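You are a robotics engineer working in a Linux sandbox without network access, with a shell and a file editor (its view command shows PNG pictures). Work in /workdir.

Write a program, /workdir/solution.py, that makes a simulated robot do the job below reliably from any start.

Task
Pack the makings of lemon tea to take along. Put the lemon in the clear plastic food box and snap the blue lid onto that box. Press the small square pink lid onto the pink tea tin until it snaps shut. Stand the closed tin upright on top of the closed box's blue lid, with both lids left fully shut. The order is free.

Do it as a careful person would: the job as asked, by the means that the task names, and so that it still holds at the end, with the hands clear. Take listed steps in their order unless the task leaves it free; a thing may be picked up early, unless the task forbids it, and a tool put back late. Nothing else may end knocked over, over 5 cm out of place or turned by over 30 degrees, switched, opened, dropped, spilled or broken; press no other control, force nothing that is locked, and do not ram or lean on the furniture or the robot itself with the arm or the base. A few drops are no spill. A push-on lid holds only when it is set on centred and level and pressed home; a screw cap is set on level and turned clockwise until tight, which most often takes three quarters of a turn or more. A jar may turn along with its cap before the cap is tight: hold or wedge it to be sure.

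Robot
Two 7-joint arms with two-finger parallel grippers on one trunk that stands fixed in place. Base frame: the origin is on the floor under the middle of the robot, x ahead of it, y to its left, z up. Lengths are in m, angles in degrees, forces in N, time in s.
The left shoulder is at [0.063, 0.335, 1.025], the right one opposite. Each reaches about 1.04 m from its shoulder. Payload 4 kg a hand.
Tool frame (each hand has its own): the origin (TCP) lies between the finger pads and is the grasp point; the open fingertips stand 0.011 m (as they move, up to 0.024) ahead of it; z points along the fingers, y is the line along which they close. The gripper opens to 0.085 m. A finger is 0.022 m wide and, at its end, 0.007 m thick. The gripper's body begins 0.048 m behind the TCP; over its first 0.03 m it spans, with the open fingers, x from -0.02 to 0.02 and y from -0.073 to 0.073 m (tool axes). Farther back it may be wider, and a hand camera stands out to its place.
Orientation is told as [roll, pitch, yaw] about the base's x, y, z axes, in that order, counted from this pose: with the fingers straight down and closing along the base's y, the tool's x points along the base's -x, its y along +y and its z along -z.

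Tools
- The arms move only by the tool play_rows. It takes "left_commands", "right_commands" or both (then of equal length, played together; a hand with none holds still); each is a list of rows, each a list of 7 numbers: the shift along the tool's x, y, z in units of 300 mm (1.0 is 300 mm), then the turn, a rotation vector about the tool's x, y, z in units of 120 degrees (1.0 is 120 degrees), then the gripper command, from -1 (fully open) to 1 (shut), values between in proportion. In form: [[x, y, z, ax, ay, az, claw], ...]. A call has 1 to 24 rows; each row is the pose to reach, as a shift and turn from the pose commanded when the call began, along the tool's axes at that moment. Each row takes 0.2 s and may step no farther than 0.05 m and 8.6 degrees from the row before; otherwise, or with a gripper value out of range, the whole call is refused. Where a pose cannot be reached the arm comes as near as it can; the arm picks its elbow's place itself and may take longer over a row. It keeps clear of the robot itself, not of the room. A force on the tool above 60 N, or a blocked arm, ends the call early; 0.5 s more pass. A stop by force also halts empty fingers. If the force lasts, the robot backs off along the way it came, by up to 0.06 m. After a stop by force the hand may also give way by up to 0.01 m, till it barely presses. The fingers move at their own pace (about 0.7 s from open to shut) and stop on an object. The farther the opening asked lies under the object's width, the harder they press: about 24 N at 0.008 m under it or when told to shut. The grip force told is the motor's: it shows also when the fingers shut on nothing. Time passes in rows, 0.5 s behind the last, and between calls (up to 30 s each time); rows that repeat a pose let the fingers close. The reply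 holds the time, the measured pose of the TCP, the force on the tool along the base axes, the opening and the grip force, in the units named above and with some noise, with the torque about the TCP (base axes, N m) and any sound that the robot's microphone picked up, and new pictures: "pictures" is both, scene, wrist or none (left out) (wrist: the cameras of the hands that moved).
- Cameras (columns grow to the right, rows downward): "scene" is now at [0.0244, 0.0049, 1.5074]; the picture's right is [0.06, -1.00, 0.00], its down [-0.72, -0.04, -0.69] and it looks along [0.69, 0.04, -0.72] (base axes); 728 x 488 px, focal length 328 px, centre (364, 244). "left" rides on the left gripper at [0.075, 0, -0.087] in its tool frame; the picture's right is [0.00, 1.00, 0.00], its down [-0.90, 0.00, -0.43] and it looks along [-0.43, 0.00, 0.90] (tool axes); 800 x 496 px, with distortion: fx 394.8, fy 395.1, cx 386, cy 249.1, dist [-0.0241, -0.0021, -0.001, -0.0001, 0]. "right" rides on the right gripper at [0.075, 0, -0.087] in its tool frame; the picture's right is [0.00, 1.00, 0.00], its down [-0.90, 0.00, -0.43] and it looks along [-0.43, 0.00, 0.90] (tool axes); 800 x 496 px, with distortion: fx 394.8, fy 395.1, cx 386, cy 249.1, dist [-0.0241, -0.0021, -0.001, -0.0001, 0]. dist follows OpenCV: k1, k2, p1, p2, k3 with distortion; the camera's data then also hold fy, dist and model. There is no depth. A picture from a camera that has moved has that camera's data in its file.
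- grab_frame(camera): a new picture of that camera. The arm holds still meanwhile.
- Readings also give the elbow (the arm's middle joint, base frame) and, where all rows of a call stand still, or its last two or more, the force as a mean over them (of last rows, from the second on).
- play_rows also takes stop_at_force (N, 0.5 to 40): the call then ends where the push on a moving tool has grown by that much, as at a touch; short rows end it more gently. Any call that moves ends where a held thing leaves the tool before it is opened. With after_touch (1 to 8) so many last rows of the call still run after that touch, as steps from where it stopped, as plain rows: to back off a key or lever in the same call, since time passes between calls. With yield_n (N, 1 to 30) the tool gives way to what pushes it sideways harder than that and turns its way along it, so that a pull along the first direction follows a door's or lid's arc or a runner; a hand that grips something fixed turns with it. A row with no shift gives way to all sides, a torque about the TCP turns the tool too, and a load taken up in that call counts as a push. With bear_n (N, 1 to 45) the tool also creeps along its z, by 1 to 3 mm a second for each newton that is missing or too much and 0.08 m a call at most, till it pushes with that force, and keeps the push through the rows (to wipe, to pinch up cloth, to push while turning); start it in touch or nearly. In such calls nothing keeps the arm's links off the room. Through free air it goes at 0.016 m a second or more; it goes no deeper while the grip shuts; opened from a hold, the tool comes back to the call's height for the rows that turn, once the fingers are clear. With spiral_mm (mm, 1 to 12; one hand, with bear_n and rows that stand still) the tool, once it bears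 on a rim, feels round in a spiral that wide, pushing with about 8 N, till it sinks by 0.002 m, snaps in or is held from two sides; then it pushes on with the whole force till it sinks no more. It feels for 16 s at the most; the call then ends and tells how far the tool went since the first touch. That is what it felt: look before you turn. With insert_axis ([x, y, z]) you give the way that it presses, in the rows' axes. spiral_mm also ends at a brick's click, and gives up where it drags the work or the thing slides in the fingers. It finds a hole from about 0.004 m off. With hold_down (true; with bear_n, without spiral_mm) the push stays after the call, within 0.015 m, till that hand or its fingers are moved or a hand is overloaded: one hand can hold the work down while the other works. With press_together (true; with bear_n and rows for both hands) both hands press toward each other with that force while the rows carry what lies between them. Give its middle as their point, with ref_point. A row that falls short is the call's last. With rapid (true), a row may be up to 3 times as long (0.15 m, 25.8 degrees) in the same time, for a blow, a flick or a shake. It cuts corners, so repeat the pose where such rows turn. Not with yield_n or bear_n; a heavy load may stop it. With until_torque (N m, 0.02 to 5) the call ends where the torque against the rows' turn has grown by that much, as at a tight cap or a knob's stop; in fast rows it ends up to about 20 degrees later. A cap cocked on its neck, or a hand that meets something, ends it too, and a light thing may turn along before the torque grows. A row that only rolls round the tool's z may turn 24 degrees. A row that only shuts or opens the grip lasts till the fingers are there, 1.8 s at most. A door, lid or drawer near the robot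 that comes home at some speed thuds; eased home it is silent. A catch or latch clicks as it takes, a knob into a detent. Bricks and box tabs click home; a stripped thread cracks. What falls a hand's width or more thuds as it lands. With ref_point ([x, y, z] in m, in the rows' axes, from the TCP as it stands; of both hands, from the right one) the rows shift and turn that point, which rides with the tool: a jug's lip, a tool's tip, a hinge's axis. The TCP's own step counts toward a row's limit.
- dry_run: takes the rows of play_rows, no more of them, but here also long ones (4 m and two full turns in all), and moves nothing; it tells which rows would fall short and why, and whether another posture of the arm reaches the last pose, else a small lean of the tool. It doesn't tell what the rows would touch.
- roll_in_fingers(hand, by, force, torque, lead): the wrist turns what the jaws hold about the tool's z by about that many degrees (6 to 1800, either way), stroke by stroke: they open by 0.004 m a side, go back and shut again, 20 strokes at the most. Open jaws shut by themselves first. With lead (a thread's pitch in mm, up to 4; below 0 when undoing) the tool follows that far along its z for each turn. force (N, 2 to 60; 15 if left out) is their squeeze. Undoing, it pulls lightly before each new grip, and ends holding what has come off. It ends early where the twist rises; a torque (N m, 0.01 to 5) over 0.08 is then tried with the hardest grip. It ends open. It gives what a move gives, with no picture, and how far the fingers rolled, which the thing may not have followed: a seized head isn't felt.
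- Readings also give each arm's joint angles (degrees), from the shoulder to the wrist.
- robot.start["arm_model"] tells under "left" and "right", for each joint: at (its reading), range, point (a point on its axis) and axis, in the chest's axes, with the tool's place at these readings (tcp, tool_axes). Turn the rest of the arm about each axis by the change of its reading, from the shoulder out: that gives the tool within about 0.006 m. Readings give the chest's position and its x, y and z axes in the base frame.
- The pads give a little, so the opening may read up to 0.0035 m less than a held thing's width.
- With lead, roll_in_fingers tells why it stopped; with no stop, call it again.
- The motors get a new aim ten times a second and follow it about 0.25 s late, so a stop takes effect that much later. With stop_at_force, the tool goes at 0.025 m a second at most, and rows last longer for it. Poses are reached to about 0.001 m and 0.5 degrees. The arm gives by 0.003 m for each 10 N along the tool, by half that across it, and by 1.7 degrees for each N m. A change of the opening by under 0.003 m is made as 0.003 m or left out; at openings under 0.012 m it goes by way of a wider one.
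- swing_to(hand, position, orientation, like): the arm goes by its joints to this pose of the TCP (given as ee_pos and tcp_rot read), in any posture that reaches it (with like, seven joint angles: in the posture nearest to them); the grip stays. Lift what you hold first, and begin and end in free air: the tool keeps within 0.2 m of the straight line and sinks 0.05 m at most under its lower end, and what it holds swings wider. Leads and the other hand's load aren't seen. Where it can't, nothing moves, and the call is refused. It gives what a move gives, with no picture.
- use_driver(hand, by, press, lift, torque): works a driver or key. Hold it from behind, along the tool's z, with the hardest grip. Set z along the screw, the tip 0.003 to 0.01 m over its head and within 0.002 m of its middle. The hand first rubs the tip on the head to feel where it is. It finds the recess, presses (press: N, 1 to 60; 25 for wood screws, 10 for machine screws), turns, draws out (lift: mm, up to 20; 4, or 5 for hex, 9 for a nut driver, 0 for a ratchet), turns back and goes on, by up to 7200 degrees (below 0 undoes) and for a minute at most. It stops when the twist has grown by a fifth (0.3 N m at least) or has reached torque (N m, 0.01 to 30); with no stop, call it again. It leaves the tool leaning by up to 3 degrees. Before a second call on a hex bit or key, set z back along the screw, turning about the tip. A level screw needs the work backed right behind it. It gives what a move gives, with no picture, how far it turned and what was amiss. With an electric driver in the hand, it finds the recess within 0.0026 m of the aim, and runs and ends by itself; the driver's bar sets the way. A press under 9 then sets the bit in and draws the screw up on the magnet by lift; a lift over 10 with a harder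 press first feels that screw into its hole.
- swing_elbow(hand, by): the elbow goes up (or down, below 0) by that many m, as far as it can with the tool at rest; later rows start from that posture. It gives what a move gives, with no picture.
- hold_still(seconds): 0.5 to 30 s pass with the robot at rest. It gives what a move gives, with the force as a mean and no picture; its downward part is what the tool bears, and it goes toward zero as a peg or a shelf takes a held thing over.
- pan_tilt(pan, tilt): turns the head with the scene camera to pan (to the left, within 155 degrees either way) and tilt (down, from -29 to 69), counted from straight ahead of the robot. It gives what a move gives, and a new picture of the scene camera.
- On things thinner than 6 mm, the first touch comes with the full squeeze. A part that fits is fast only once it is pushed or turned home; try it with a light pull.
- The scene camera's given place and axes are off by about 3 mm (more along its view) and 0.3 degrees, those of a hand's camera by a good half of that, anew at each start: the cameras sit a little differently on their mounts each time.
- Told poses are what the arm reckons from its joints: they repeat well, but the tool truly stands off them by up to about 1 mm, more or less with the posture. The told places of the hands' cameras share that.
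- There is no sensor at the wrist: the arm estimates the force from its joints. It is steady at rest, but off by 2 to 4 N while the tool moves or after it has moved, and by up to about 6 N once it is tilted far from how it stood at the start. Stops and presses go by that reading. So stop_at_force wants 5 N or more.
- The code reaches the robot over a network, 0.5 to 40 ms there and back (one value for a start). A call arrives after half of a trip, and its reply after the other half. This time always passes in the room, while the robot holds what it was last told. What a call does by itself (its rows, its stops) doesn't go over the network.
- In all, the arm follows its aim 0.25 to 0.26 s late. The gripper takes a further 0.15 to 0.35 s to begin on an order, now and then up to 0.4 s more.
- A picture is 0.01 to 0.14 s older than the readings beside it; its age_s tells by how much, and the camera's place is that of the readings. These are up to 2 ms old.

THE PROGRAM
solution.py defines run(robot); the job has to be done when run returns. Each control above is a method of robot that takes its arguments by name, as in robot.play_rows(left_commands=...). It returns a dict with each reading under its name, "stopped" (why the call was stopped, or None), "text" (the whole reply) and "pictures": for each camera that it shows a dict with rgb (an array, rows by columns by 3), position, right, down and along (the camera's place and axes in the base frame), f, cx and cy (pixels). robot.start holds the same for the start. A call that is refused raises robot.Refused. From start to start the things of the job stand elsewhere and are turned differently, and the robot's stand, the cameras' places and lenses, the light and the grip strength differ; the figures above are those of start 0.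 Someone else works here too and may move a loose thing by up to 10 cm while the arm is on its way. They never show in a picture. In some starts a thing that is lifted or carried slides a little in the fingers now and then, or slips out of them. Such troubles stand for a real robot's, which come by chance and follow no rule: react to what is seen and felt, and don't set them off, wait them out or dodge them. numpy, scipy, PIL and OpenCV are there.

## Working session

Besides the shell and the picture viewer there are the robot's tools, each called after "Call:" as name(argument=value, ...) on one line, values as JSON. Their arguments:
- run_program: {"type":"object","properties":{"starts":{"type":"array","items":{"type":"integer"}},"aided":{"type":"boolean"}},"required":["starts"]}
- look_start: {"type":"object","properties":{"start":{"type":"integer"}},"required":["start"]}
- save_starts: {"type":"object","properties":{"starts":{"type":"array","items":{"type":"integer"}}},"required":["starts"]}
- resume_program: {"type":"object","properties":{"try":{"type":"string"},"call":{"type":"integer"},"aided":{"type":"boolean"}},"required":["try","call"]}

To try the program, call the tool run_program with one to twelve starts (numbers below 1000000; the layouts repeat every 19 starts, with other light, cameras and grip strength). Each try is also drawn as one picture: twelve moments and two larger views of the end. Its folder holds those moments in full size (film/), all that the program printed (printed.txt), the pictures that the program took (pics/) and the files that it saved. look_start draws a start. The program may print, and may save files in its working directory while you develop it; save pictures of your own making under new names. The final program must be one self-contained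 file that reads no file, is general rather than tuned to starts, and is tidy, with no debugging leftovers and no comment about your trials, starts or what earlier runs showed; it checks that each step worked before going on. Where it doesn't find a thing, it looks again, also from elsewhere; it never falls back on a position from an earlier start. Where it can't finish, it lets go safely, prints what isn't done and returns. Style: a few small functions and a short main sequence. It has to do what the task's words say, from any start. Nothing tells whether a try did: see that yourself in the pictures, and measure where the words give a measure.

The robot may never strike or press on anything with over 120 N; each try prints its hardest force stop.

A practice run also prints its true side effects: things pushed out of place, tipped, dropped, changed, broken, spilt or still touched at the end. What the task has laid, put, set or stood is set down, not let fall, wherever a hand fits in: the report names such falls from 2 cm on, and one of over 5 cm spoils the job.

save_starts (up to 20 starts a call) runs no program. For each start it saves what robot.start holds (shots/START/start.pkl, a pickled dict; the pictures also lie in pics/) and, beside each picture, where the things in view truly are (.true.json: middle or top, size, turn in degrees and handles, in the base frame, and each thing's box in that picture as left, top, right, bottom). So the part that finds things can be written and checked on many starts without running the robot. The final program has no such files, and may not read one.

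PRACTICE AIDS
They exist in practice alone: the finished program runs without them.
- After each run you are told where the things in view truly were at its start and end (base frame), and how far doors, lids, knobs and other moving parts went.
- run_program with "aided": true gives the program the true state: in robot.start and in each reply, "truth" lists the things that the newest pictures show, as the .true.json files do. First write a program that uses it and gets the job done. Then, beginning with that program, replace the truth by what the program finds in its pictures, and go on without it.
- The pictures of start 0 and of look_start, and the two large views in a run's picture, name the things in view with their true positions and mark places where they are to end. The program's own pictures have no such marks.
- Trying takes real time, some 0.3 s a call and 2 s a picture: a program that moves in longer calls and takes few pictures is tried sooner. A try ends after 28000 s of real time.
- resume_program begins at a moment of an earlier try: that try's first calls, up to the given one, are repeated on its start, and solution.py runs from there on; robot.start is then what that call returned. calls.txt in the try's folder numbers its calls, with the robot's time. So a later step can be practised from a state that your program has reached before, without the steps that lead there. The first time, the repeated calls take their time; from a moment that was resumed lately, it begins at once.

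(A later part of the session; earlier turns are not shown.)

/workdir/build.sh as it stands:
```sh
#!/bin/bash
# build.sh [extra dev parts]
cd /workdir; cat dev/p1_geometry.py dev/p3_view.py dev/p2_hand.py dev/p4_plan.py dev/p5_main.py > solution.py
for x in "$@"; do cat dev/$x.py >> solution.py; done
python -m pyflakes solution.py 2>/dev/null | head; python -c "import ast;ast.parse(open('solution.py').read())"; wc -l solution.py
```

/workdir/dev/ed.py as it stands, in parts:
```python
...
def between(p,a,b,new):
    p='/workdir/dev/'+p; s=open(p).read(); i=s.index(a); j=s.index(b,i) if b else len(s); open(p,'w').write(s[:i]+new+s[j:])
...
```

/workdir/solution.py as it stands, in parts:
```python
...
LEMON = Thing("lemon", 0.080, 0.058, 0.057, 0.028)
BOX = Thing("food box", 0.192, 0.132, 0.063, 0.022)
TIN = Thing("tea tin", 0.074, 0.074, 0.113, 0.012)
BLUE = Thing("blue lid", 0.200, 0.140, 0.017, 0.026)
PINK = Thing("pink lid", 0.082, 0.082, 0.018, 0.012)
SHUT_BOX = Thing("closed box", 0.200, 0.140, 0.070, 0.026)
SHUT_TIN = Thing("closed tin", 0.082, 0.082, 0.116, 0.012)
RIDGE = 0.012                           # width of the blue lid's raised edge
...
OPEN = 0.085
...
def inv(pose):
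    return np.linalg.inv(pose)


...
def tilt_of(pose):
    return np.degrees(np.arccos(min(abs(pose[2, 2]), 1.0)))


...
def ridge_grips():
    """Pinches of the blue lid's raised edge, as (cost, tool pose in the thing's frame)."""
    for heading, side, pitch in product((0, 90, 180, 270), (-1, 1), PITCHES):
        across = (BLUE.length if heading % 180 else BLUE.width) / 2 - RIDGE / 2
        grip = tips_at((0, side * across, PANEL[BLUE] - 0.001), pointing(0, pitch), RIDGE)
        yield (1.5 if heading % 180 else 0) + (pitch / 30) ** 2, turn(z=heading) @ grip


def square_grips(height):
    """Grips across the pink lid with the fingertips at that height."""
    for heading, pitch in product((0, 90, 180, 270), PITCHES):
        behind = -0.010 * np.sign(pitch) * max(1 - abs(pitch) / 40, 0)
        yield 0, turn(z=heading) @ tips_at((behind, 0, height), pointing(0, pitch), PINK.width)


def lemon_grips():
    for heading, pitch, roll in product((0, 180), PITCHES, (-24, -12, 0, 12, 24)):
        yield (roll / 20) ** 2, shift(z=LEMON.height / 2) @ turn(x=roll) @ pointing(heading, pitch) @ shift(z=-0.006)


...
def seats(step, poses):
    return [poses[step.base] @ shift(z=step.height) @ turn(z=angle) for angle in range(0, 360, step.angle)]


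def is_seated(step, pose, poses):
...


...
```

```bash
cd /workdir && cat > /tmp/e.py <<'EOF'
from dev.ed import *
between(P,'# A thing goes to its seat','def loosened','''# A thing goes to its seat: that high over the base's foot, at any multiple of the angle, within the slack (along,
# across, up). The fingers come wide, are asked to be tight and stop at the width. A lid and its base become the result.
Step = namedtuple("Step", "thing base height angle slack grips wide tight width result")
SHUT_THE_TIN = Step(PINK, TIN, 0.099, 90, (0.01, 0.01, 0.003),
                    list(square_grips(0.0015)), OPEN, 0, PINK.width, SHUT_TIN)
PACK_THE_LEMON = Step(LEMON, BOX, 0.004, 15, (0.07, 0.04, 0.01),
                      list(lemon_grips()), OPEN, 0.052, LEMON.width, None)
SHUT_THE_BOX = Step(BLUE, BOX, 0.054, 180, (0.01, 0.01, 0.003),
                    list(ridge_grips()), 0.035, 0, RIDGE, SHUT_BOX)
STACK_THE_TIN = Step(SHUT_TIN, SHUT_BOX, 0.066, 15, (0.03, 0.015, 0.006),
                     list(square_grips(0.09)), OPEN, 0, PINK.width, None)


''')
between(P,'def is_seated','def cheapest','''def is_seated(step, pose, poses):
    offset = (inv(seats(step, poses)[0]) @ pose)[:3, 3]
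    return all(np.abs(offset) < step.slack) and np.radians(tilt_of(pose)) * step.thing.length < 0.007


''')
EOF
PYTHONPATH=. python /tmp/e.py && ./build.sh && grep -n "def is_seated" -A4 solution.py && grep -n "enough" solution.py && awk 'length>120' solution.py; tail -c 200 solution.py | cat -A | tail -5
```

```text
898 solution.py
576:def is_seated(step, pose, poses):
577-    offset = (inv(seats(step, poses)[0]) @ pose)[:3, 3]
578-    return all(np.abs(offset) < step.slack) and np.radians(tilt_of(pose)) * step.thing.length < 0.007
579-
580-
319:def locate(thing, views, last, area=None, enough=0.65):
321:    enough support, a lid may also lie askew."""
330:    if thing not in (BLUE, PINK, SHUT_TIN) or best(levels).support > enough:
717:        pose, support, _ = locate(thing, views[-2:], old, enough=0.9)
 is shut"), (packed, "the lemon is in the box"),$
                       (box_shut, "the box is shut"), (stacked, "the tin stands on the box")):$
        print("Done:" if done else "Not done:", text)$
$
$
```

```bash
cd /workdir && python - <<'EOF'
p='dev/p5_main.py'; s=open(p).read().rstrip('\n')+'\n'; open(p,'w').write(s)
EOF
./build.sh
```

```text
896 solution.py
```

Call:
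run_program(starts=[100,101,102,103,104,105,106,107,108,109,110,111])

```text
start 100: the program ran to its end; ended at 223 s after 115 calls; force stops 0; side effects: none; picture: runs/015_start100/film.png
truly, at the start (base frame, m): lemon middle [0.835, 0.46, 0.788], turned 133.0 degrees; food box top [0.658, -0.077, 0.764], turned -90.0 degrees; food box middle [0.658, -0.077, 0.791], turned -90.0 degrees; tea tin middle [0.806, 0.146, 0.816], turned -147.0 degrees; lid middle [0.72, -0.3, 0.768], turned -90.0 degrees
truly, at the end (base frame, m): food box middle [0.659, -0.076, 0.791], turned -90.0 degrees; tea tin middle [0.659, -0.076, 0.882], turned -120.0 degrees; lid middle [0.659, -0.076, 0.821], turned -90.0 degrees
Done: the tin is shut
Done: the lemon is in the box
Done: the box is shut
Done: the tin stands on the box

start 101: the program ran to its end; ended at 221 s after 114 calls; force stops 0; side effects: none; picture: runs/015_start101/film.png
truly, at the start (base frame, m): lemon middle [0.633, 0.398, 0.788], turned 162.0 degrees; food box top [0.708, -0.012, 0.764], turned 74.0 degrees; food box middle [0.708, -0.012, 0.791], turned 74.0 degrees; tea tin middle [0.712, 0.192, 0.816], turned -132.0 degrees; lid middle [0.67, -0.3, 0.768], turned -90.0 degrees; lid middle [0.65, 0.3, 0.769], turned -90.0 degrees
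truly, at the end (base frame, m): food box middle [0.712, -0.01, 0.791], turned 74.0 degrees; tea tin middle [0.714, -0.007, 0.882], turned -122.0 degrees; lid middle [0.712, -0.01, 0.821], turned -106.0 degrees
Done: the tin is shut
Done: the lemon is in the box
Done: the box is shut
Done: the tin stands on the box

start 102: the program ran to its end; ended at 219 s after 113 calls; force stops 0; side effects: none; picture: runs/015_start102/film.png
truly, at the start (base frame, m): lemon middle [0.812, 0.35, 0.788], turned -105.0 degrees; food box top [0.677, -0.073, 0.764], turned -71.0 degrees; food box middle [0.677, -0.073, 0.791], turned -71.0 degrees; tea tin middle [0.825, 0.074, 0.816], turned -7.0 degrees; lid middle [0.72, -0.3, 0.768], turned -90.0 degrees
truly, at the end (base frame, m): food box middle [0.679, -0.07, 0.791], turned -71.0 degrees; tea tin middle [0.679, -0.07, 0.882], turned -26.0 degrees; lid middle [0.679, -0.07, 0.821], turned -71.0 degrees
Done: the tin is shut
Done: the lemon is in the box
Done: the box is shut
Done: the tin stands on the box

start 103: the program ran to its end; ended at 212 s after 108 calls; force stops 0; side effects: none; picture: runs/015_start103/film.png
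truly, at the start (base frame, m): lemon middle [0.799, 0.369, 0.788], turned -110.0 degrees; food box top [0.746, -0.05, 0.764], turned 86.0 degrees; food box middle [0.746, -0.05, 0.791], turned 86.0 degrees; tea tin middle [0.748, 0.17, 0.816], turned 87.0 degrees; lid middle [0.72, -0.3, 0.768], turned -90.0 degrees; lid middle [0.7, 0.3, 0.769], turned -90.0 degrees
truly, at the end (base frame, m): food box middle [0.749, -0.049, 0.791], turned 86.0 degrees; tea tin middle [0.749, -0.049, 0.882], turned 56.0 degrees; lid middle [0.749, -0.049, 0.821], turned -94.0 degrees
Done: the tin is shut
Done: the lemon is in the box
Done: the box is shut
Done: the tin stands on the box

start 104: the program ran to its end; ended at 219 s after 112 calls; force stops 0; side effects: none; picture: runs/015_start104/film.png
truly, at the start (base frame, m): lemon middle [0.81, 0.144, 0.788], turned 170.0 degrees; food box top [0.726, -0.062, 0.764], turned 162.0 degrees; food box middle [0.726, -0.062, 0.791], turned 162.0 degrees; tea tin middle [0.669, 0.145, 0.816], turned -72.0 degrees; lid middle [0.72, -0.35, 0.768], turned -90.0 degrees; lid middle [0.7, 0.25, 0.769], turned -90.0 degrees
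truly, at the end (base frame, m): food box middle [0.728, -0.06, 0.791], turned 162.0 degrees; tea tin middle [0.727, -0.059, 0.882], turned -123.0 degrees; lid middle [0.728, -0.06, 0.821], turned -18.0 degrees
Done: the tin is shut
Done: the lemon is in the box
Done: the box is shut
Done: the tin stands on the box

start 105: the program ran to its end; ended at 246 s after 126 calls; force stops 0; side effects: none; picture: runs/015_start105/film.png
truly, at the start (base frame, m): lemon middle [0.79, 0.406, 0.788], turned -164.0 degrees; food box top [0.821, -0.04, 0.764], turned -87.0 degrees; food box middle [0.821, -0.04, 0.791], turned -87.0 degrees; tea tin middle [0.784, 0.131, 0.816], turned 13.0 degrees; lid middle [0.77, -0.3, 0.768], turned -90.0 degrees
truly, at the end (base frame, m): food box middle [0.823, -0.038, 0.791], turned -87.0 degrees; tea tin middle [0.823, -0.037, 0.884], turned -27.0 degrees; lid middle [0.823, -0.038, 0.823], turned -87.0 degrees
Setback: the right arm did not get where it was sent
Done: the tin is shut
Done: the lemon is in the box
Done: the box is shut
Done: the tin stands on the box

start 106: the program ran to its end; ended at 217 s after 115 calls; force stops 0; side effects: none; picture: runs/015_start106/film.png
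truly, at the start (base frame, m): lemon middle [0.804, 0.531, 0.788], turned -65.0 degrees; food box top [0.677, 0.043, 0.764], turned -94.0 degrees; food box middle [0.677, 0.043, 0.791], turned -94.0 degrees; tea tin middle [0.715, 0.222, 0.816], turned 96.0 degrees; lid middle [0.72, -0.25, 0.768], turned -90.0 degrees
truly, at the end (base frame, m): food box middle [0.678, 0.042, 0.791], turned -94.0 degrees; tea tin middle [0.676, 0.041, 0.882], turned 71.0 degrees; lid middle [0.678, 0.042, 0.821], turned -94.0 degrees
Done: the tin is shut
Done: the lemon is in the box
Done: the box is shut
Done: the tin stands on the box

start 107: the program ran to its end; ended at 210 s after 111 calls; force stops 0; side effects: none; picture: runs/015_start107/film.png
truly, at the start (base frame, m): lemon middle [0.808, 0.132, 0.788], turned -157.0 degrees; food box top [0.728, -0.115, 0.764], turned -69.0 degrees; food box middle [0.728, -0.115, 0.791], turned -69.0 degrees; tea tin middle [0.616, 0.067, 0.816], turned -48.0 degrees; lid middle [0.72, -0.35, 0.768], turned -90.0 degrees; lid middle [0.7, 0.25, 0.769], turned -90.0 degrees
truly, at the end (base frame, m): food box middle [0.73, -0.112, 0.791], turned -69.0 degrees; tea tin middle [0.731, -0.112, 0.882], turned -68.0 degrees; lid middle [0.73, -0.112, 0.821], turned -69.0 degrees
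Done: the tin is shut
Done: the lemon is in the box
Done: the box is shut
Done: the tin stands on the box

start 108: the program ran to its end; ended at 216 s after 111 calls; force stops 0; side effects: none; picture: runs/015_start108/film.png
truly, at the start (base frame, m): lemon middle [0.759, 0.445, 0.788], turned -88.0 degrees; food box top [0.675, -0.117, 0.764], turned 19.0 degrees; food box middle [0.675, -0.117, 0.791], turned 19.0 degrees; tea tin middle [0.707, 0.068, 0.816], turned -72.0 degrees; lid middle [0.72, -0.35, 0.768], turned -90.0 degrees
truly, at the end (base frame, m): food box middle [0.677, -0.115, 0.791], turned 19.0 degrees; tea tin middle [0.679, -0.116, 0.882], turned -71.0 degrees; lid middle [0.677, -0.115, 0.821], turned 19.0 degrees
Done: the tin is shut
Done: the lemon is in the box
Done: the box is shut
Done: the tin stands on the box

start 109: the program ran to its end; ended at 217 s after 109 calls; force stops 0; side effects: none; picture: runs/015_start109/film.png
truly, at the start (base frame, m): lemon middle [0.786, 0.355, 0.788], turned -82.0 degrees; food box top [0.686, -0.02, 0.764], turned 39.0 degrees; food box middle [0.686, -0.02, 0.791], turned 39.0 degrees; tea tin middle [0.649, 0.194, 0.816], turned -101.0 degrees; lid middle [0.67, -0.3, 0.768], turned -90.0 degrees
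truly, at the end (base frame, m): food box middle [0.69, -0.021, 0.791], turned 39.0 degrees; tea tin middle [0.691, -0.021, 0.882], turned -126.0 degrees; lid middle [0.69, -0.021, 0.821], turned -141.0 degrees
Done: the tin is shut
Done: the lemon is in the box
Done: the box is shut
Done: the tin stands on the box

start 110: the program ran to its end; ended at 267 s after 140 calls; force stops 0; side effects: none; picture: runs/015_start110/film.png
truly, at the start (base frame, m): lemon middle [0.793, 0.36, 0.788], turned -178.0 degrees; food box top [0.718, -0.074, 0.764], turned 98.0 degrees; food box middle [0.718, -0.074, 0.791], turned 98.0 degrees; tea tin middle [0.818, 0.176, 0.816], turned -88.0 degrees; lid middle [0.72, -0.35, 0.768], turned -90.0 degrees
truly, at the end (base frame, m): food box middle [0.72, -0.072, 0.791], turned 98.0 degrees; tea tin middle [0.721, -0.071, 0.882], turned -127.0 degrees; lid middle [0.72, -0.072, 0.821], turned -82.0 degrees
Setback: the tea tin is out of reach
Done: the tin is shut
Done: the lemon is in the box
Done: the box is shut
Done: the tin stands on the box

start 111: the program ran to its end; ended at 219 s after 113 calls; force stops 0; side effects: none; picture: runs/015_start111/film.png
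truly, at the start (base frame, m): lemon middle [0.85, 0.239, 0.788], turned -59.0 degrees; food box top [0.787, -0.112, 0.764], turned -141.0 degrees; food box middle [0.787, -0.112, 0.791], turned -141.0 degrees; tea tin middle [0.704, 0.069, 0.816], turned 116.0 degrees; lid middle [0.77, -0.35, 0.768], turned -90.0 degrees
truly, at the end (base frame, m): food box middle [0.789, -0.111, 0.791], turned -141.0 degrees; tea tin middle [0.79, -0.109, 0.882], turned 115.0 degrees; lid middle [0.789, -0.111, 0.821], turned -141.0 degrees
Done: the tin is shut
Done: the lemon is in the box
Done: the box is shut
Done: the tin stands on the box
```

```bash
cd /workdir && ls runs/015_start105 runs/015_start105/film; cut -c1-220 runs/015_start105/calls.txt | sed -n '60,130p'
```

```text
runs/015_start105:
calls.txt
film
film.png
pics
printed.txt
solution.py

runs/015_start105/film:
00_0s.png
01_23s.png
02_39s.png
03_52s.png
04_69s.png
05_92s.png
06_111s.png
07_135s.png
08_162s.png
09_180s.png
10_216s.png
11_246s.png
60 127.6 s play_rows
61 130.8 s play_rows
62 131.4 s grab_frame
63 134.1 s play_rows
64 134.6 s grab_frame
65 137.4 s play_rows
66 137.9 s grab_frame
67 140.5 s play_rows
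68 141.6 s play_rows
69 144.5 s play_rows
70 145.0 s grab_frame
71 146.6 s play_rows
72 147.9 s play_rows
73 148.4 s grab_frame
74 152.7 s play_rows
75 154.5 s play_rows
76 155.0 s grab_frame
77 156.2 s play_rows
78 157.3 s play_rows
79 159.1 s play_rows
80 159.7 s grab_frame
81 161.7 s play_rows
82 163.1 s play_rows
83 166.1 s play_rows
84 167.0 s play_rows
85 167.9 s play_rows
86 168.8 s play_rows
87 169.8 s play_rows
88 170.7 s play_rows
89 171.6 s play_rows
90 172.5 s play_rows
91 173.4 s play_rows
92 174.8 s play_rows
93 176.9 s play_rows
94 180.0 s play_rows
95 180.5 s grab_frame
96 184.0 s play_rows
97 184.5 s grab_frame
98 192.5 s play_rows
99 195.4 s play_rows
100 195.9 s grab_frame
101 197.9 s play_rows
102 199.6 s play_rows
103 202.4 s play_rows
104 203.9 s play_rows
105 207.3 s play_rows
106 207.8 s grab_frame
107 210.5 s play_rows
108 211.0 s grab_frame
109 216.4 s play_rows
110 219.5 s play_rows
111 220.0 s grab_frame
112 222.2 s play_rows
113 222.7 s grab_frame
114 225.2 s play_rows
115 226.8 s play_rows
116 230.1 s play_rows
117 230.6 s grab_frame
118 231.4 s play_rows
119 234.0 s play_rows
120 235.1 s play_rows
121 237.0 s play_rows
122 238.3 s play_rows
123 238.8 s grab_frame
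124 240.5 s play_rows
125 241.0 s grab_frame
126 246.1 s play_rows
```

View /workdir/runs/015_start105/film.png

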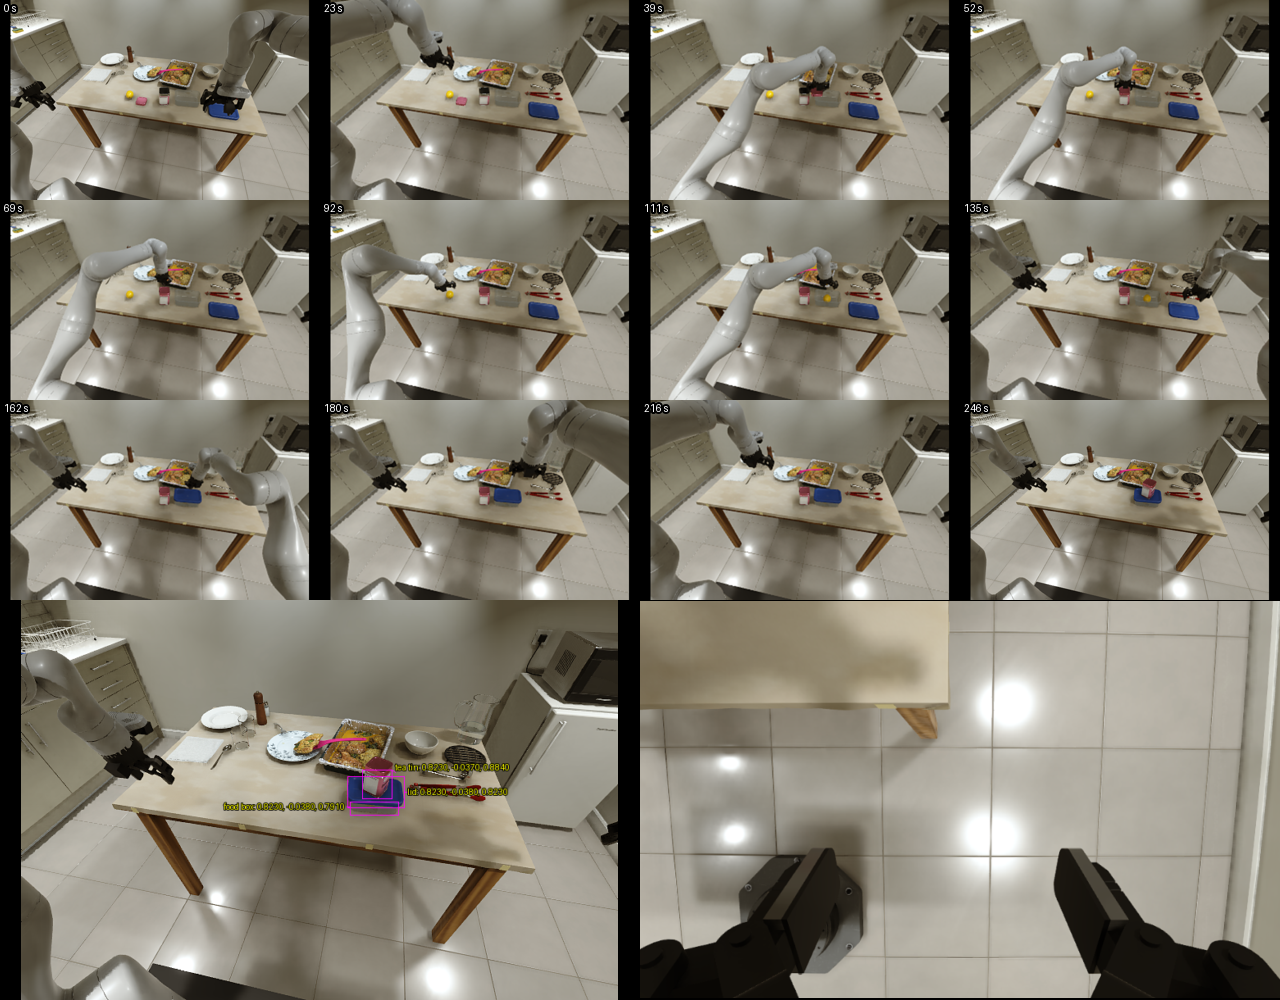

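```bash
cd /workdir && ./build.sh spy
```

```text
963 solution.py
```

Call:
run_program(starts=[105,110], aided=true)

```text
start 105: the program ran to its end; ended at 251 s after 126 calls; force stops 0; side effects: none; picture: runs/016_start105/film.png
truly, at the start (base frame, m): lemon middle [0.79, 0.406, 0.788], turned -164.0 degrees; food box top [0.821, -0.04, 0.764], turned -87.0 degrees; food box middle [0.821, -0.04, 0.791], turned -87.0 degrees; tea tin middle [0.784, 0.131, 0.816], turned 13.0 degrees; lid middle [0.77, -0.3, 0.768], turned -90.0 degrees
truly, at the end (base frame, m): food box middle [0.825, -0.038, 0.791], turned -87.0 degrees; tea tin middle [0.825, -0.036, 0.884], turned -27.0 degrees; lid middle [0.825, -0.038, 0.823], turned -87.0 degrees
Setback: the right arm did not get where it was sent
Done: the tin is shut
Done: the lemon is in the box
Done: the box is shut
Done: the tin stands on the box

start 110: the program ran to its end; ended at 213 s after 113 calls; force stops 0; side effects: none; picture: runs/016_start110/film.png
truly, at the start (base frame, m): lemon middle [0.793, 0.36, 0.788], turned -178.0 degrees; food box top [0.718, -0.074, 0.764], turned 98.0 degrees; food box middle [0.718, -0.074, 0.791], turned 98.0 degrees; tea tin middle [0.818, 0.176, 0.816], turned -88.0 degrees; lid middle [0.72, -0.35, 0.768], turned -90.0 degrees
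truly, at the end (base frame, m): food box middle [0.721, -0.073, 0.791], turned 98.0 degrees; tea tin middle [0.721, -0.073, 0.882], turned -128.0 degrees; lid middle [0.721, -0.073, 0.821], turned -82.0 degrees
Done: the tin is shut
Done: the lemon is in the box
Done: the box is shut
Done: the tin stands on the box
```

```bash
cd /workdir && grep -vE "grab_frame|^   e" runs/016_start105/log.txt | awk '/^  76 |^  75 /{f=1} f' | cut -c1-260 | head -75
```

```text
  75 t156.6 r n6 [0.8292, -0.1321, 0.8543] [-2.5, 25.9, -177.7] F [1.1, 0.7, 0.2] op 0.012 stopped in row 6 (right hand): FORCE's line, as far along as t
      TRUE lemon [0.821, -0.026, 0.792] -178.0 25 [0.747, 0.837]
      TRUE blue lid [0.824, -0.038, 0.823] -87.0 0 [0.814, 0.833]
      TRUE blue lid [0.824, -0.038, 0.823] -87.0 0 [0.814, 0.832]
HELD blue lid 0.33/0.33 [-0.   0.1 -0.1] [ 0.1  0.  -0.1] [0.8235, -0.0376, 0.8146] yaw 93.4 tilt 0.2
IS_SEATED blue lid True [0.0016, -0.002, 0.0006] yaw -0.0 tilt 0.2 (0.00s)
  77 t158.5 r n1 [0.8292, -0.1321, 0.8543] [-2.4, 25.4, -177.7] F [0.6, -0.1, -0.2] op 0.0279
      TRUE blue lid [0.824, -0.038, 0.823] -87.0 0 [0.814, 0.831]
  78 t159.6 r n3 [0.8294, -0.1323, 0.8837] [-2.4, 25.4, -177.7] F [-0.1, 1.1, -0.7] op 0.0279
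  79 t161.4 r n6 [0.7929, -0.0485, 0.93] [0.2, 24.0, -158.4] F [1.0, 1.2, -1.4] op 0.0849
LOCATE blue lid [0.8238, -0.0371, 0.814] yaw 93.2 tilt 0.0 0.86/0.86 (0.65s)
IS_SEATED blue lid True [0.0021, -0.0023, 0.0] yaw -0.2 tilt 0.0 (0.00s)
  81 t164.3 r n1 [0.7933, -0.0492, 0.9292] [0.2, 24.0, -158.5] F [1.2, 1.0, -1.6] op 0.0
  82 t165.6 r n4 [0.8219, -0.0377, 0.8686] [-0.1, 30.1, -158.6] F [0.4, 0.0, 0.4] op 0.0
  83 t168.7 r n12 [0.822, -0.0376, 0.8532] [-0.1, 30.3, -158.6] F [-0.2, 0.8, 1.2] op 0.0 stopped in row 12 (right hand): FORCE's line, as far along as 
  84 t169.6 r n2 [0.8223, -0.0375, 0.853] [-0.2, 30.0, -158.7] F [-0.9, 0.2, 5.0] op 0.0
  85 t170.5 r n2 [0.8223, -0.0376, 0.8529] [-0.1, 30.3, -158.7] F [-1.7, 0.1, 8.0] op 0.0
      TRUE blue lid [0.824, -0.038, 0.822] -87.0 0 [0.814, 0.831]
  86 t171.4 r n2 [0.8222, -0.0377, 0.8527] [-0.2, 30.6, -158.7] F [-2.0, 0.4, 10.4] op 0.0
  87 t172.3 r n2 [0.8221, -0.0381, 0.8526] [-0.2, 30.9, -158.6] F [-2.5, 0.1, 14.0] op 0.0
  88 t173.2 r n2 [0.822, -0.0381, 0.8525] [-0.2, 31.2, -158.6] F [-2.5, 0.1, 17.0] op 0.0
  89 t174.2 r n2 [0.8218, -0.0381, 0.8524] [-0.1, 31.6, -158.6] F [-1.6, 0.7, 20.0] op 0.0
  90 t175.1 r n2 [0.8216, -0.0381, 0.8523] [-0.1, 31.9, -158.7] F [-0.7, 0.7, 22.1] op 0.0
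  91 t176.0 r n2 [0.8217, -0.0381, 0.8522] [-0.1, 32.0, -158.7] F [-2.9, -0.3, 26.2] op 0.0
  92 t177.4 r n2 [0.8217, -0.038, 0.8529] [0.0, 32.5, -158.6] F [-2.3, 0.4, 2.6] op 0.0 stops so far: 1 stopped in row 2 (right hand): the arm was blocked; the commanded pose is now the measured one
      TRUE lemon [0.822, -0.026, 0.792] -178.0 25 [0.747, 0.837]
      TRUE blue lid [0.825, -0.038, 0.823] -87.0 0 [0.814, 0.831]
  93 t179.5 r n8 [0.8259, -0.0374, 0.9148] [0.0, 32.6, -158.6] F [-1.9, 1.5, -2.2] op 0.0 heard: snap stops so far: 1
SETBACK the right arm did not get where it was sent
  94 t182.6 r n13 [0.6007, -0.0798, 1.1498] [0.0, 29.9, 180.0] F [0.7, 1.2, -1.0] op 0.0852 stops so far: 1
  96 t186.0 l n11 [0.5995, 0.3195, 1.1509] [0.3, 30.1, -179.9] F [0.7, -0.4, -0.2] op 0.0849 stops so far: 1
LOCATE closed tin [0.7869, 0.131, 0.76] yaw 13.3 tilt 0.0 0.93/1.00 (0.42s)
LOCATE food box [0.5571, -0.0621, 0.76] yaw 90.1 tilt 0.0 0.44/1.00 (2.35s)
LOCATE blue lid [0.8248, -0.0361, 0.814] yaw 93.1 tilt 0.0 0.97/1.00 (2.62s)
LOCATE lemon [0.9303, -0.42, 0.764] yaw 39.1 tilt 0.0 0.35/1.00 (1.10s)
CHOOSE_GRIP blue lid right [0.8295, -0.1299, 0.8529] yaw 3.1 tilt 25.0 (0.01s)
  98 t195.7 l n11 [0.4998, 0.5501, 1.0498] [0.1, 20.2, 179.8] F [0.1, -1.6, 0.0] op 0.0852 stops so far: 1
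  99 t198.7 r n11 [0.7843, -0.0515, 0.9568] [-0.2, 18.1, -158.8] F [0.3, 0.9, 1.5] op 0.0852 stops so far: 1
LOCATE blue lid [0.8249, -0.0366, 0.814] yaw 93.1 tilt 0.0 0.97/0.97 (0.30s)
IS_SEATED blue lid True [0.0025, -0.0034, 0.0] yaw -0.3 tilt 0.0 (0.00s)
  101 t201.2 r n1 [0.784, -0.0517, 0.955] [-0.2, 18.0, -158.7] F [0.0, 1.7, 1.2] op 0.0 stops so far: 1
  102 t202.9 r n5 [0.8225, -0.0374, 0.8681] [0.0, 30.0, -158.7] F [1.2, 1.1, -1.3] op 0.0 stops so far: 1
  103 t205.8 r n12 [0.8224, -0.0379, 0.8531] [0.0, 30.0, -158.7] F [-0.5, 2.1, 0.8] op 0.0 stops so far: 1 stopped in row 12 (right hand): FORCE's line, as far along as 
      TRUE food box [0.825, -0.038, 0.791] -87.0 0 [0.76, 0.823]
  104 t207.3 r n5 [0.8224, -0.0375, 0.8835] [0.0, 30.0, -158.7] F [2.4, 1.1, -1.1] op 0.0 stops so far: 1
  105 t210.7 r n14 [0.6002, -0.0802, 1.1505] [0.1, 30.0, 179.9] F [0.3, 1.6, -0.5] op 0.0852 stops so far: 1
  107 t214.7 l n11 [0.5986, 0.3208, 1.1504] [0.0, 30.3, 179.8] F [0.1, -1.8, -1.0] op 0.0852 stops so far: 1
LOCATE closed tin [0.7872, 0.131, 0.76] yaw 13.4 tilt 0.0 0.95/1.00 (0.43s)
LOCATE closed box [0.826, -0.0362, 0.76] yaw 93.1 tilt 0.0 0.97/1.00 (1.38s)
CHOOSE_GRIP closed tin left [0.7879, 0.1311, 0.8663] yaw 13.4 tilt 35.0 (0.02s)
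  109 t221.7 r n17 [0.5022, -0.5496, 1.0513] [0.0, 20.0, -179.8] F [0.1, 1.3, -0.9] op 0.0852 stops so far: 1
  110 t225.5 l n12 [0.733, 0.1455, 0.967] [-0.1, 12.1, 164.3] F [1.4, -1.8, 0.0] op 0.0852 stops so far: 1
LOCATE closed tin [0.7864, 0.1305, 0.76] yaw 12.5 tilt 0.0 1.00/1.00 (0.06s)
IS_SEATED closed tin False [0.1687, 0.0305, -0.066] yaw -80.6 tilt 0.0 (0.00s)
CHOOSE_GRIP closed tin left [0.7872, 0.1307, 0.8663] yaw 12.5 tilt 35.0 (0.01s)
  112 t228.2 l n8 [0.7864, 0.13, 0.9083] [0.2, 35.4, -167.6] F [1.1, -1.3, -0.2] op 0.0849 stops so far: 1
TRACK closed tin True 0.98/1.00 [0.7865, 0.1305, 0.76] yaw 12.4 tilt 0.0 d [ 0.1 -0.   0. ]
  114 t231.3 l n10 [0.7859, 0.1298, 0.8674] [0.0, 35.2, -167.7] F [1.1, -1.0, 0.4] op 0.0849 stops so far: 1
  115 t232.9 l n1 [0.7864, 0.13, 0.8674] [0.0, 35.2, -167.7] F [0.4, -1.0, 0.3] op 0.0816 stops so far: 1
  116 t235.4 l n10 [0.8246, -0.036, 0.9634] [0.3, 35.2, 153.3] F [0.2, -1.4, -4.5] op 0.0816 stops so far: 1
      TRUE tea tin [0.824, -0.036, 0.913] -27.0 0 [0.856, 0.969]
      TRUE pink lid [0.824, -0.036, 0.963] -116.0 0 [0.954, 0.972]
      TRUE tea tin [0.824, -0.036, 0.913] -26.0 0 [0.856, 0.97]
      TRUE pink lid [0.824, -0.036, 0.964] -116.0 0 [0.954, 0.973]
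HELD closed tin 0.47/0.52 [-0.2 -0.  -0.2] [-0.  -0.2  0.1] [0.8248, -0.0367, 0.8558] yaw -26.7 tilt 0.4
TRACK closed box False 0.10/0.10 [0.826, -0.0362, 0.76] yaw 93.1 tilt 0.0 d [0. 0. 0.]
  118 t236.7 l n1 [0.8253, -0.0364, 0.9563] [-0.3, 34.9, 152.5] F [-0.2, -1.9, -2.6] op 0.0816 stops so far: 1
      TRUE tea tin [0.825, -0.036, 0.906] -27.0 0 [0.849, 0.962]
      TRUE pink lid [0.825, -0.036, 0.956] -117.0 0 [0.947, 0.966]
  119 t239.4 l n12 [0.8261, -0.0367, 0.9349] [-0.2, 34.9, 152.6] F [0.6, -1.1, -1.4] op 0.0816 stops so far: 1 stopped in row 11 (left hand): FORCE's line, as far along as t
      TRUE tea tin [0.826, -0.036, 0.884] -27.0 0 [0.827, 0.941]
      TRUE pink lid [0.826, -0.037, 0.935] -117.0 0 [0.925, 0.944]
  120 t240.5 l n1 [0.8256, -0.0371, 0.9347] [-0.3, 34.8, 152.5] F [0.8, -1.6, 0.2] op 0.0852 stops so far: 1
      TRUE tea tin [0.825, -0.036, 0.884] -27.0 0 [0.827, 0.94]
      TRUE pink lid [0.825, -0.036, 0.934] -117.0 0 [0.925, 0.943]
```

```bash
cd /workdir && grep -vE "grab_frame|^   e" runs/016_start110/log.txt | cut -c1-200 | sed -n 12,50p; sed -n 1,45p runs/015_start110/calls.txt | tr '\n' ';'
```

```text
LOCATE tea tin [0.8171, 0.1756, 0.76] yaw 3.5 tilt 0.0 0.83/1.00 (0.65s)
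LOCATE pink lid [0.7027, 0.25, 0.76] yaw 0.4 tilt 0.0 0.78/1.00 (0.86s)
LOCATE food box [0.7175, -0.0735, 0.76] yaw 98.0 tilt 0.0 0.81/1.00 (1.76s)
LOCATE blue lid [0.7202, -0.35, 0.76] yaw 90.2 tilt 0.0 1.00/1.00 (1.00s)
LOCATE lemon [0.7892, 0.3595, 0.76] yaw 1.9 tilt 0.0 0.87/1.00 (0.92s)
CHOOSE_GRIP pink lid left [0.7038, 0.25, 0.7768] yaw 0.4 tilt 20.0 (0.01s)
  7 t23.7 r n17 [0.4995, -0.5505, 1.05] [0.0, 20.0, 179.8] F [2.7, -1.1, 0.2] op 0.0852
  8 t26.9 l n12 [0.7736, 0.1845, 0.9578] [-0.2, 18.2, 168.2] F [2.1, 0.9, 0.7] op 0.0852
LOCATE tea tin [0.8192, 0.1762, 0.76] yaw 2.5 tilt 0.0 1.00/1.00 (0.06s)
  10 t29.1 l n6 [0.6477, 0.2582, 0.9302] [0.0, 12.1, 172.5] F [2.3, 0.2, 0.7] op 0.0852
LOCATE pink lid [0.701, 0.2504, 0.76] yaw 0.1 tilt 0.0 0.94/1.00 (0.05s)
IS_SEATED pink lid False [-0.1148, 0.0793, -0.099] yaw -2.5 tilt 0.0 (0.00s)
CHOOSE_GRIP pink lid left [0.7022, 0.2504, 0.7768] yaw 0.1 tilt 20.0 (0.01s)
  12 t31.4 l n6 [0.7025, 0.2495, 0.8175] [-0.2, 20.1, 179.9] F [1.7, 2.2, 1.6] op 0.0852
TRACK pink lid True 0.98/1.00 [0.7006, 0.2505, 0.76] yaw 0.5 tilt 0.0 d [-0.4  0.1  0. ]
  14 t34.6 l n10 [0.7016, 0.25, 0.7761] [-0.2, 19.9, -179.6] F [2.1, -0.4, 2.2] op 0.0852
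  15 t36.3 l n1 [0.7016, 0.2502, 0.7764] [0.2, 20.0, -179.5] F [1.5, 0.8, 2.1] op 0.0816
LOOKOUT [-0.06  0.06  0.  ] [0.83333333] (0.07s)
  16 t38.2 l n7 [0.76, 0.2363, 0.9148] [0.3, 19.9, -177.6] F [-0.1, -0.7, 1.4] op 0.0816
      TRUE pink lid [0.758, 0.236, 0.907] -88.0 0 [0.898, 0.916]
HELD pink lid 0.76/0.79 [-0.9 -0.2 -0.6] [-0.   0.2  0. ] [0.7581, 0.236, 0.8978] yaw 2.3 tilt 0.4
TRACK tea tin True 0.76/0.82 [0.8187, 0.1764, 0.76] yaw 2.8 tilt 0.0 d [-0.4  0.2  0. ]
  18 t40.3 l n5 [0.8203, 0.1766, 0.9148] [0.1, 20.1, -177.2] F [2.5, 1.8, 0.3] op 0.0816
      TRUE pink lid [0.818, 0.176, 0.907] -87.0 0 [0.898, 0.916]
  19 t41.6 l n3 [0.8138, 0.1835, 0.911] [7.9, 27.0, -173.9] F [2.6, 0.1, 0.3] op 0.0816
      TRUE pink lid [0.813, 0.182, 0.903] -87.0 10 [0.885, 0.922]
      TRUE pink lid [0.813, 0.182, 0.903] -87.0 10 [0.884, 0.922]
HELD pink lid 0.79/0.79 [ 0.1 -0.  -0. ] [0.  0.2 0. ] [0.8142, 0.1813, 0.894] yaw 3.4 tilt 9.8
  21 t47.5 l n24 [0.8227, 0.1748, 0.8836] [-0.1, 20.5, -177.4] F [2.8, 0.3, 1.1] op 0.0816
      TRUE tea tin [0.82, 0.175, 0.816] -87.0 0 [0.76, 0.873]
      TRUE pink lid [0.821, 0.175, 0.876] -87.0 1 [0.866, 0.886]
  22 t49.5 l n8 [0.822, 0.1763, 0.8761] [-0.1, 20.5, -177.4] F [1.1, -0.2, 4.1] op 0.0816 stopped in row 7 (left hand): FORCE's line, as far along as th
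      TRUE tea tin [0.82, 0.176, 0.816] -87.0 0 [0.76, 0.873]
      TRUE pink lid [0.82, 0.176, 0.869] -87.0 1 [0.859, 0.878]
HELD pink lid 0.79/0.79 [0.  0.1 0.1] [0.  0.3 0.1] [0.8203, 0.1762, 0.8592] yaw 2.7 tilt 0.2
IS_SEATED pink lid True [0.0014, -0.0002, 0.0002] yaw 0.1 tilt 0.2 (0.00s)
  24 t51.1 l n1 [0.822, 0.1762, 0.876] [-0.1, 20.5, -177.4] F [1.2, -0.4, 3.0] op 0.0852
      TRUE pink lid [0.82, 0.176, 0.868] -87.0 0 [0.859, 0.877]
  25 t52.3 l n3 [0.8215, 0.1759, 0.9068] [-0.1, 20.5, -177.4] F [3.3, 0.9, -1.4] op 0.0852
1 3.0 s play_rows;2 6.0 s play_rows;3 9.7 s play_rows;4 10.2 s grab_frame;5 13.9 s play_rows;6 14.5 s grab_frame;7 24.3 s play_rows;8 28.1 s play_rows;9 28.7 s grab_frame;10 30.6 s play_rows;11 31.1 s grab_frame;12 33.6 s play_rows;13 34.2 s grab_frame;14 36.5 s play_rows;15 38.1 s play_rows;16 40.1 s play_rows;17 40.6 s grab_frame;18 42.3 s play_rows;19 43.4 s play_rows;20 43.9 s grab_frame;21 49.3 s play_rows;22 51.7 s play_rows;23 52.2 s grab_frame;24 54.8 s play_rows;25 55.5 s play_rows;26 57.2 s play_rows;27 58.3 s play_rows;28 59.5 s play_rows;29 63.0 s play_rows;30 63.5 s grab_frame;31 67.6 s play_rows;32 68.1 s grab_frame;33 77.2 s play_rows;34 80.5 s play_rows;35 81.0 s grab_frame;36 82.9 s play_rows;37 83.4 s grab_frame;38 85.4 s play_rows;39 85.9 s grab_frame;40 88.2 s play_rows;41 89.8 s play_rows;42 92.0 s play_rows;43 92.5 s grab_frame;44 94.1 s play_rows;45 95.3 s play_rows;
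```

```bash
cd /workdir && cat > dev/press.py <<'EOF'
import glob,re,sys
import numpy as np
for f in sorted(glob.glob(f'runs/{sys.argv[1]}*/log.txt')):
    L=[l for l in open(f).read().split('\n') if not l.startswith('   e')]
    seq=[];out=[]
    for i,l in enumerate(L):
        m=re.match(r'  (\d+) t\S+ (.) n(\d+) \[(.*?)\] \[(.*?)\] F \[(.*?)\] op (\S+)(.*)',l)
        if not m: continue
        if m[3]=='2' and float(m[7])<0.001:
            seq.append((m[2],[float(x) for x in m[4].split(',')],[float(x) for x in m[5].split(',')],[float(x) for x in m[6].split(',')],m[8]))
        elif seq:
            print(f[5:-8],seq[0][0],np.round(seq[0][1],3).tolist(),'pitch',round(seq[0][2][1]),'Fz',[round(s[3][2]) for s in seq],'dz',round((seq[-1][1][2]-seq[0][1][2])*1000,1),seq[-1][4][:50],'| next',m[8][:20])
            seq=[]
EOF
python dev/press.py "01[346]"; grep -n "" runs/016_start105/log.txt | awk '/  83 t/{f=1} f' | head -32 | cut -c1-160
```

```text
013_start39 l [0.739, 0.213, 0.902] pitch 8 Fz [7, 11, 16, 20, 24, 28] dz -1.5  heard: snap | next 
013_start39 r [0.665, 0.019, 0.852] pitch 8 Fz [4, 8, 12, 16, 21, 24] dz -0.5  heard: snap | next 
013_start41 l [0.731, 0.186, 0.901] pitch 8 Fz [5, 10, 14, 19, 22] dz -1.5  heard: snap | next 
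013_start41 r [0.711, -0.023, 0.852] pitch 15 Fz [5, 9, 12, 17, 21] dz -1.4  heard: snap | next 
013_start42 l [0.684, 0.099, 0.902] pitch 8 Fz [5, 9, 14, 18] dz -1.4  heard: snap | next 
013_start42 r [0.73, -0.082, 0.853] pitch 15 Fz [5, 10, 14, 18, 22, 27, 28] dz -1.7  heard: snap | next 
013_start43 l [0.807, 0.144, 0.903] pitch 20 Fz [5, 9, 13, 16, 19] dz -1.8  heard: snap | next 
013_start43 r [0.658, -0.076, 0.851] pitch 0 Fz [4, 9, 13, 19, 24, 27, 32] dz -1.8  heard: snap | next 
013_start44 l [0.721, 0.19, 0.903] pitch 8 Fz [6, 10, 15, 18] dz -1.4  heard: snap | next 
013_start44 r [0.713, -0.011, 0.853] pitch 15 Fz [2, 6, 11, 14, 18, 22] dz -1.5  heard: snap | next 
013_start45 l [0.823, 0.074, 0.904] pitch 30 Fz [7, 11, 13, 16, 18, 23] dz -1.7  heard: snap | next 
013_start45 r [0.684, -0.066, 0.852] pitch 8 Fz [5, 9, 14, 18, 23, 27, 30] dz -1.3  heard: snap | next 
013_start46 l [0.755, 0.167, 0.904] pitch 15 Fz [5, 9, 14, 16] dz -1.5  heard: snap | next 
013_start46 r [0.751, -0.05, 0.853] pitch 20 Fz [3, 7, 11, 14, 18, 22, 24] dz -1.7  heard: snap | next 
013_start47 l [0.671, 0.145, 0.901] pitch 0 Fz [5, 12, 16, 19] dz -1.3  heard: snap | next 
013_start47 r [0.733, -0.058, 0.853] pitch 15 Fz [5, 9, 14, 16, 20, 24, 29, 32, 35] dz -1.8  heard: snap | next 
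013_start48 l [0.788, 0.127, 0.903] pitch 20 Fz [5, 9, 13, 17, 20] dz -1.3  heard: snap | next 
013_start48 r [0.823, -0.042, 0.853] pitch 30 Fz [4, 7, 11, 15, 18, 20] dz -1.7  heard: snap | next 
013_start49 l [0.723, 0.218, 0.902] pitch 8 Fz [5, 9, 14, 17] dz -1.3  heard: snap | next 
013_start49 r [0.683, 0.047, 0.854] pitch 15 Fz [5, 9, 13, 17, 22, 25, 29] dz -1.4  heard: snap | next 
013_start50 l [0.619, 0.065, 0.901] pitch 0 Fz [4, 9, 14, 19, 21] dz -1.2  heard: snap | next 
013_start50 r [0.731, -0.109, 0.853] pitch 15 Fz [8, 12, 17, 19, 24, 28, 30] dz -1.6  heard: snap | next 
013_start51 l [0.711, 0.066, 0.903] pitch 15 Fz [6, 10, 14, 18, 22, 25, 28] dz -1.3  heard: snap | next 
013_start51 r [0.674, -0.114, 0.85] pitch 0 Fz [6, 11, 16, 20] dz -1.5  heard: snap | next 
014_start36 l [0.653, 0.109, 0.902] pitch 0 Fz [7, 12, 15] dz -1.3  heard: snap | next 
014_start36 r [0.661, -0.018, 0.852] pitch 8 Fz [7, 12, 16, 20, 25, 28, 33, 36] dz -1.7  heard: snap | next 
014_start52 l [0.653, 0.193, 0.901] pitch 0 Fz [7, 12, 16, 21, 24] dz -1.7  heard: snap | next 
014_start52 r [0.694, -0.016, 0.853] pitch 15 Fz [4, 8, 12, 17, 20, 25, 28] dz -1.4  heard: snap | next 
014_start53 l [0.819, 0.175, 0.904] pitch 25 Fz [5, 9, 12, 16, 20, 22, 24] dz -1.5  heard: snap | next 
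014_start53 r [0.726, -0.07, 0.853] pitch 15 Fz [5, 10, 14, 18, 21] dz -1.2  heard: snap | next 
014_start54 l [0.709, 0.067, 0.902] pitch 15 Fz [6, 11, 15, 19, 23] dz -1.3  heard: snap | next 
014_start54 r [0.793, -0.111, 0.853] pitch 20 Fz [5, 8, 12, 16, 19, 24, 25] dz -1.8  heard: snap | next 
014_start55 l [0.655, 0.111, 0.901] pitch 0 Fz [6, 11, 16] dz -0.3  heard: snap | next 
014_start55 r [0.665, -0.015, 0.852] pitch 8 Fz [6, 10, 14, 19, 23, 27, 32, 37] dz -1.7  heard: snap | next 
014_start56 l [0.78, 0.192, 0.903] pitch 15 Fz [4, 8, 11, 15, 18] dz -1.3  heard: snap | next 
014_start56 r [0.663, 0.027, 0.852] pitch 8 Fz [7, 11, 15, 19, 24, 26, 29] dz -1.5  heard: snap | next 
014_start57 l [0.669, 0.242, 0.902] pitch 0 Fz [7, 11, 16, 21, 25] dz -1.5  heard: snap | next 
014_start57 l [0.744, 0.03, 0.854] pitch 20 Fz [7, 12, 15, 19, 22, 23] dz -1.9  heard: snap | next 
014_start58 l [0.742, 0.215, 0.903] pitch 8 Fz [6, 11, 15, 18] dz -1.4  heard: snap | next 
014_start58 r [0.668, 0.022, 0.852] pitch 8 Fz [6, 10, 14, 19, 23, 27] dz -1.6  heard: snap | next 
014_start59 l [0.858, 0.115, 0.903] pitch 30 Fz [2, 5, 8, 12, 15, 18, 21, 23] dz -1.7  heard: snap | next 
014_start59 r [0.714, -0.11, 0.852] pitch 8 Fz [5, 9, 14, 17] dz -1.5  heard: snap | next 
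014_start60 l [0.731, 0.187, 0.903] pitch 8 Fz [7, 12, 16, 21, 24] dz -1.1  heard: snap | next 
014_start60 r [0.711, -0.024, 0.853] pitch 15 Fz [4, 8, 13, 17, 21, 23, 28, 32, 35] dz -1.8  heard: snap | next 
014_start61 l [0.684, 0.099, 0.902] pitch 8 Fz [6, 10, 15, 19] dz -1.4  heard: snap | next 
014_start61 r [0.734, -0.083, 0.853] pitch 15 Fz [4, 9, 13, 16, 19, 24, 27, 31] dz -1.8  heard: snap | next 
014_start62 l [0.811, 0.147, 0.903] pitch 20 Fz [5, 9, 13, 17, 20] dz -1.7  heard: snap | next 
014_start62 r [0.662, -0.076, 0.849] pitch 0 Fz [5, 10, 15, 18, 23] dz -0.7  heard: snap | next 
016_start105 l [0.788, 0.13, 0.903] pitch 20 Fz [5, 9, 13, 17, 20] dz -1.5  heard: snap | next 
016_start105 r [0.822, -0.038, 0.853] pitch 30 Fz [5, 8, 10, 14, 17, 20, 22, 26, 3] dz -0.1  stops so far: 1 stopped in row 2 (right hand): th | next  heard: snap stops s
016_start110 l [0.821, 0.176, 0.904] pitch 25 Fz [5, 9, 13, 18, 21, 23] dz -1.3  heard: snap | next 
016_start110 r [0.726, -0.071, 0.852] pitch 15 Fz [6, 11, 14, 19, 23, 26, 30, 33] dz -1.7  heard: snap | next 
223:  83 t168.7 r n12 [0.822, -0.0376, 0.8532] [-0.1, 30.3, -158.6] F [-0.2, 0.8, 1.2] op 0.0 stopped in row 12 (right hand): FORCE's line, as far along as 
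224:   e [0.6 0.4 0. ] [ 0.18 -0.24  0.06] stop
225:  84 t169.6 r n2 [0.8223, -0.0375, 0.853] [-0.2, 30.0, -158.7] F [-0.9, 0.2, 5.0] op 0.0
226:   e [0.8 0.4 3.8] [0.13 0.1  0.  ] 
227:  85 t170.5 r n2 [0.8223, -0.0376, 0.8529] [-0.1, 30.3, -158.7] F [-1.7, 0.1, 8.0] op 0.0
228:      TRUE blue lid [0.824, -0.038, 0.822] -87.0 0 [0.814, 0.831]
229:   e [1.2 0.7 7.7] [ 0.16 -0.21 -0.05] 
230:  86 t171.4 r n2 [0.8222, -0.0377, 0.8527] [-0.2, 30.6, -158.7] F [-2.0, 0.4, 10.4] op 0.0
231:   e [ 2.   1.  11.5] [ 0.35 -0.46  0.  ] 
232:  87 t172.3 r n2 [0.8221, -0.0381, 0.8526] [-0.2, 30.9, -158.6] F [-2.5, 0.1, 14.0] op 0.0
233:   e [ 3.   0.9 15.4] [ 0.46 -0.74  0.1 ] 
234:  88 t173.2 r n2 [0.822, -0.0381, 0.8525] [-0.2, 31.2, -158.6] F [-2.5, 0.1, 17.0] op 0.0
235:   e [ 4.3  1.3 19.3] [ 0.56 -1.01  0.1 ] 
236:  89 t174.2 r n2 [0.8218, -0.0381, 0.8524] [-0.1, 31.6, -158.6] F [-1.6, 0.7, 20.0] op 0.0
237:   e [ 5.5  1.7 23.2] [ 0.63 -1.42  0.05] 
238:  90 t175.1 r n2 [0.8216, -0.0381, 0.8523] [-0.1, 31.9, -158.7] F [-0.7, 0.7, 22.1] op 0.0
239:   e [ 6.1  1.8 27.1] [ 0.74 -1.7  -0.05] 
240:  91 t176.0 r n2 [0.8217, -0.0381, 0.8522] [-0.1, 32.0, -158.7] F [-2.9, -0.3, 26.2] op 0.0
241:   e [ 6.5  1.8 31. ] [ 0.77 -1.79 -0.05] 
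242:  92 t177.4 r n2 [0.8217, -0.038, 0.8529] [0.0, 32.5, -158.6] F [-2.3, 0.4, 2.6] op 0.0 stops so far: 1 stopped in row 2 (right hand): the arm was blocked; 
243:      TRUE lemon [0.822, -0.026, 0.792] -178.0 25 [0.747, 0.837]
244:      TRUE blue lid [0.825, -0.038, 0.823] -87.0 0 [0.814, 0.831]
245:   e [ 6.7  2.  32.1] [ 0.88 -2.29  0.  ] stop
246:  93 t179.5 r n8 [0.8259, -0.0374, 0.9148] [0.0, 32.6, -158.6] F [-1.9, 1.5, -2.2] op 0.0 heard: snap stops so far: 1
247:   e [ 4.5  0.6 31.3] [ 0.95 -2.42  0.01] 
248:SETBACK the right arm did not get where it was sent
249:  94 t182.6 r n13 [0.6007, -0.0798, 1.1498] [0.0, 29.9, 180.0] F [0.7, 1.2, -1.0] op 0.0852 stops so far: 1
250:   e [ 0.7  0.2 -0.2] [ 0.   0.1 -0. ] 
251:  95 grab_frame {'camera': 'right'}
252:  96 t186.0 l n11 [0.5995, 0.3195, 1.1509] [0.3, 30.1, -179.9] F [0.7, -0.4, -0.2] op 0.0849 stops so far: 1
253:   e [-0.5 -0.5  0.9] [-0.26 -0.1  -0.05] 
254:  97 grab_frame {'camera': 'left'}
```

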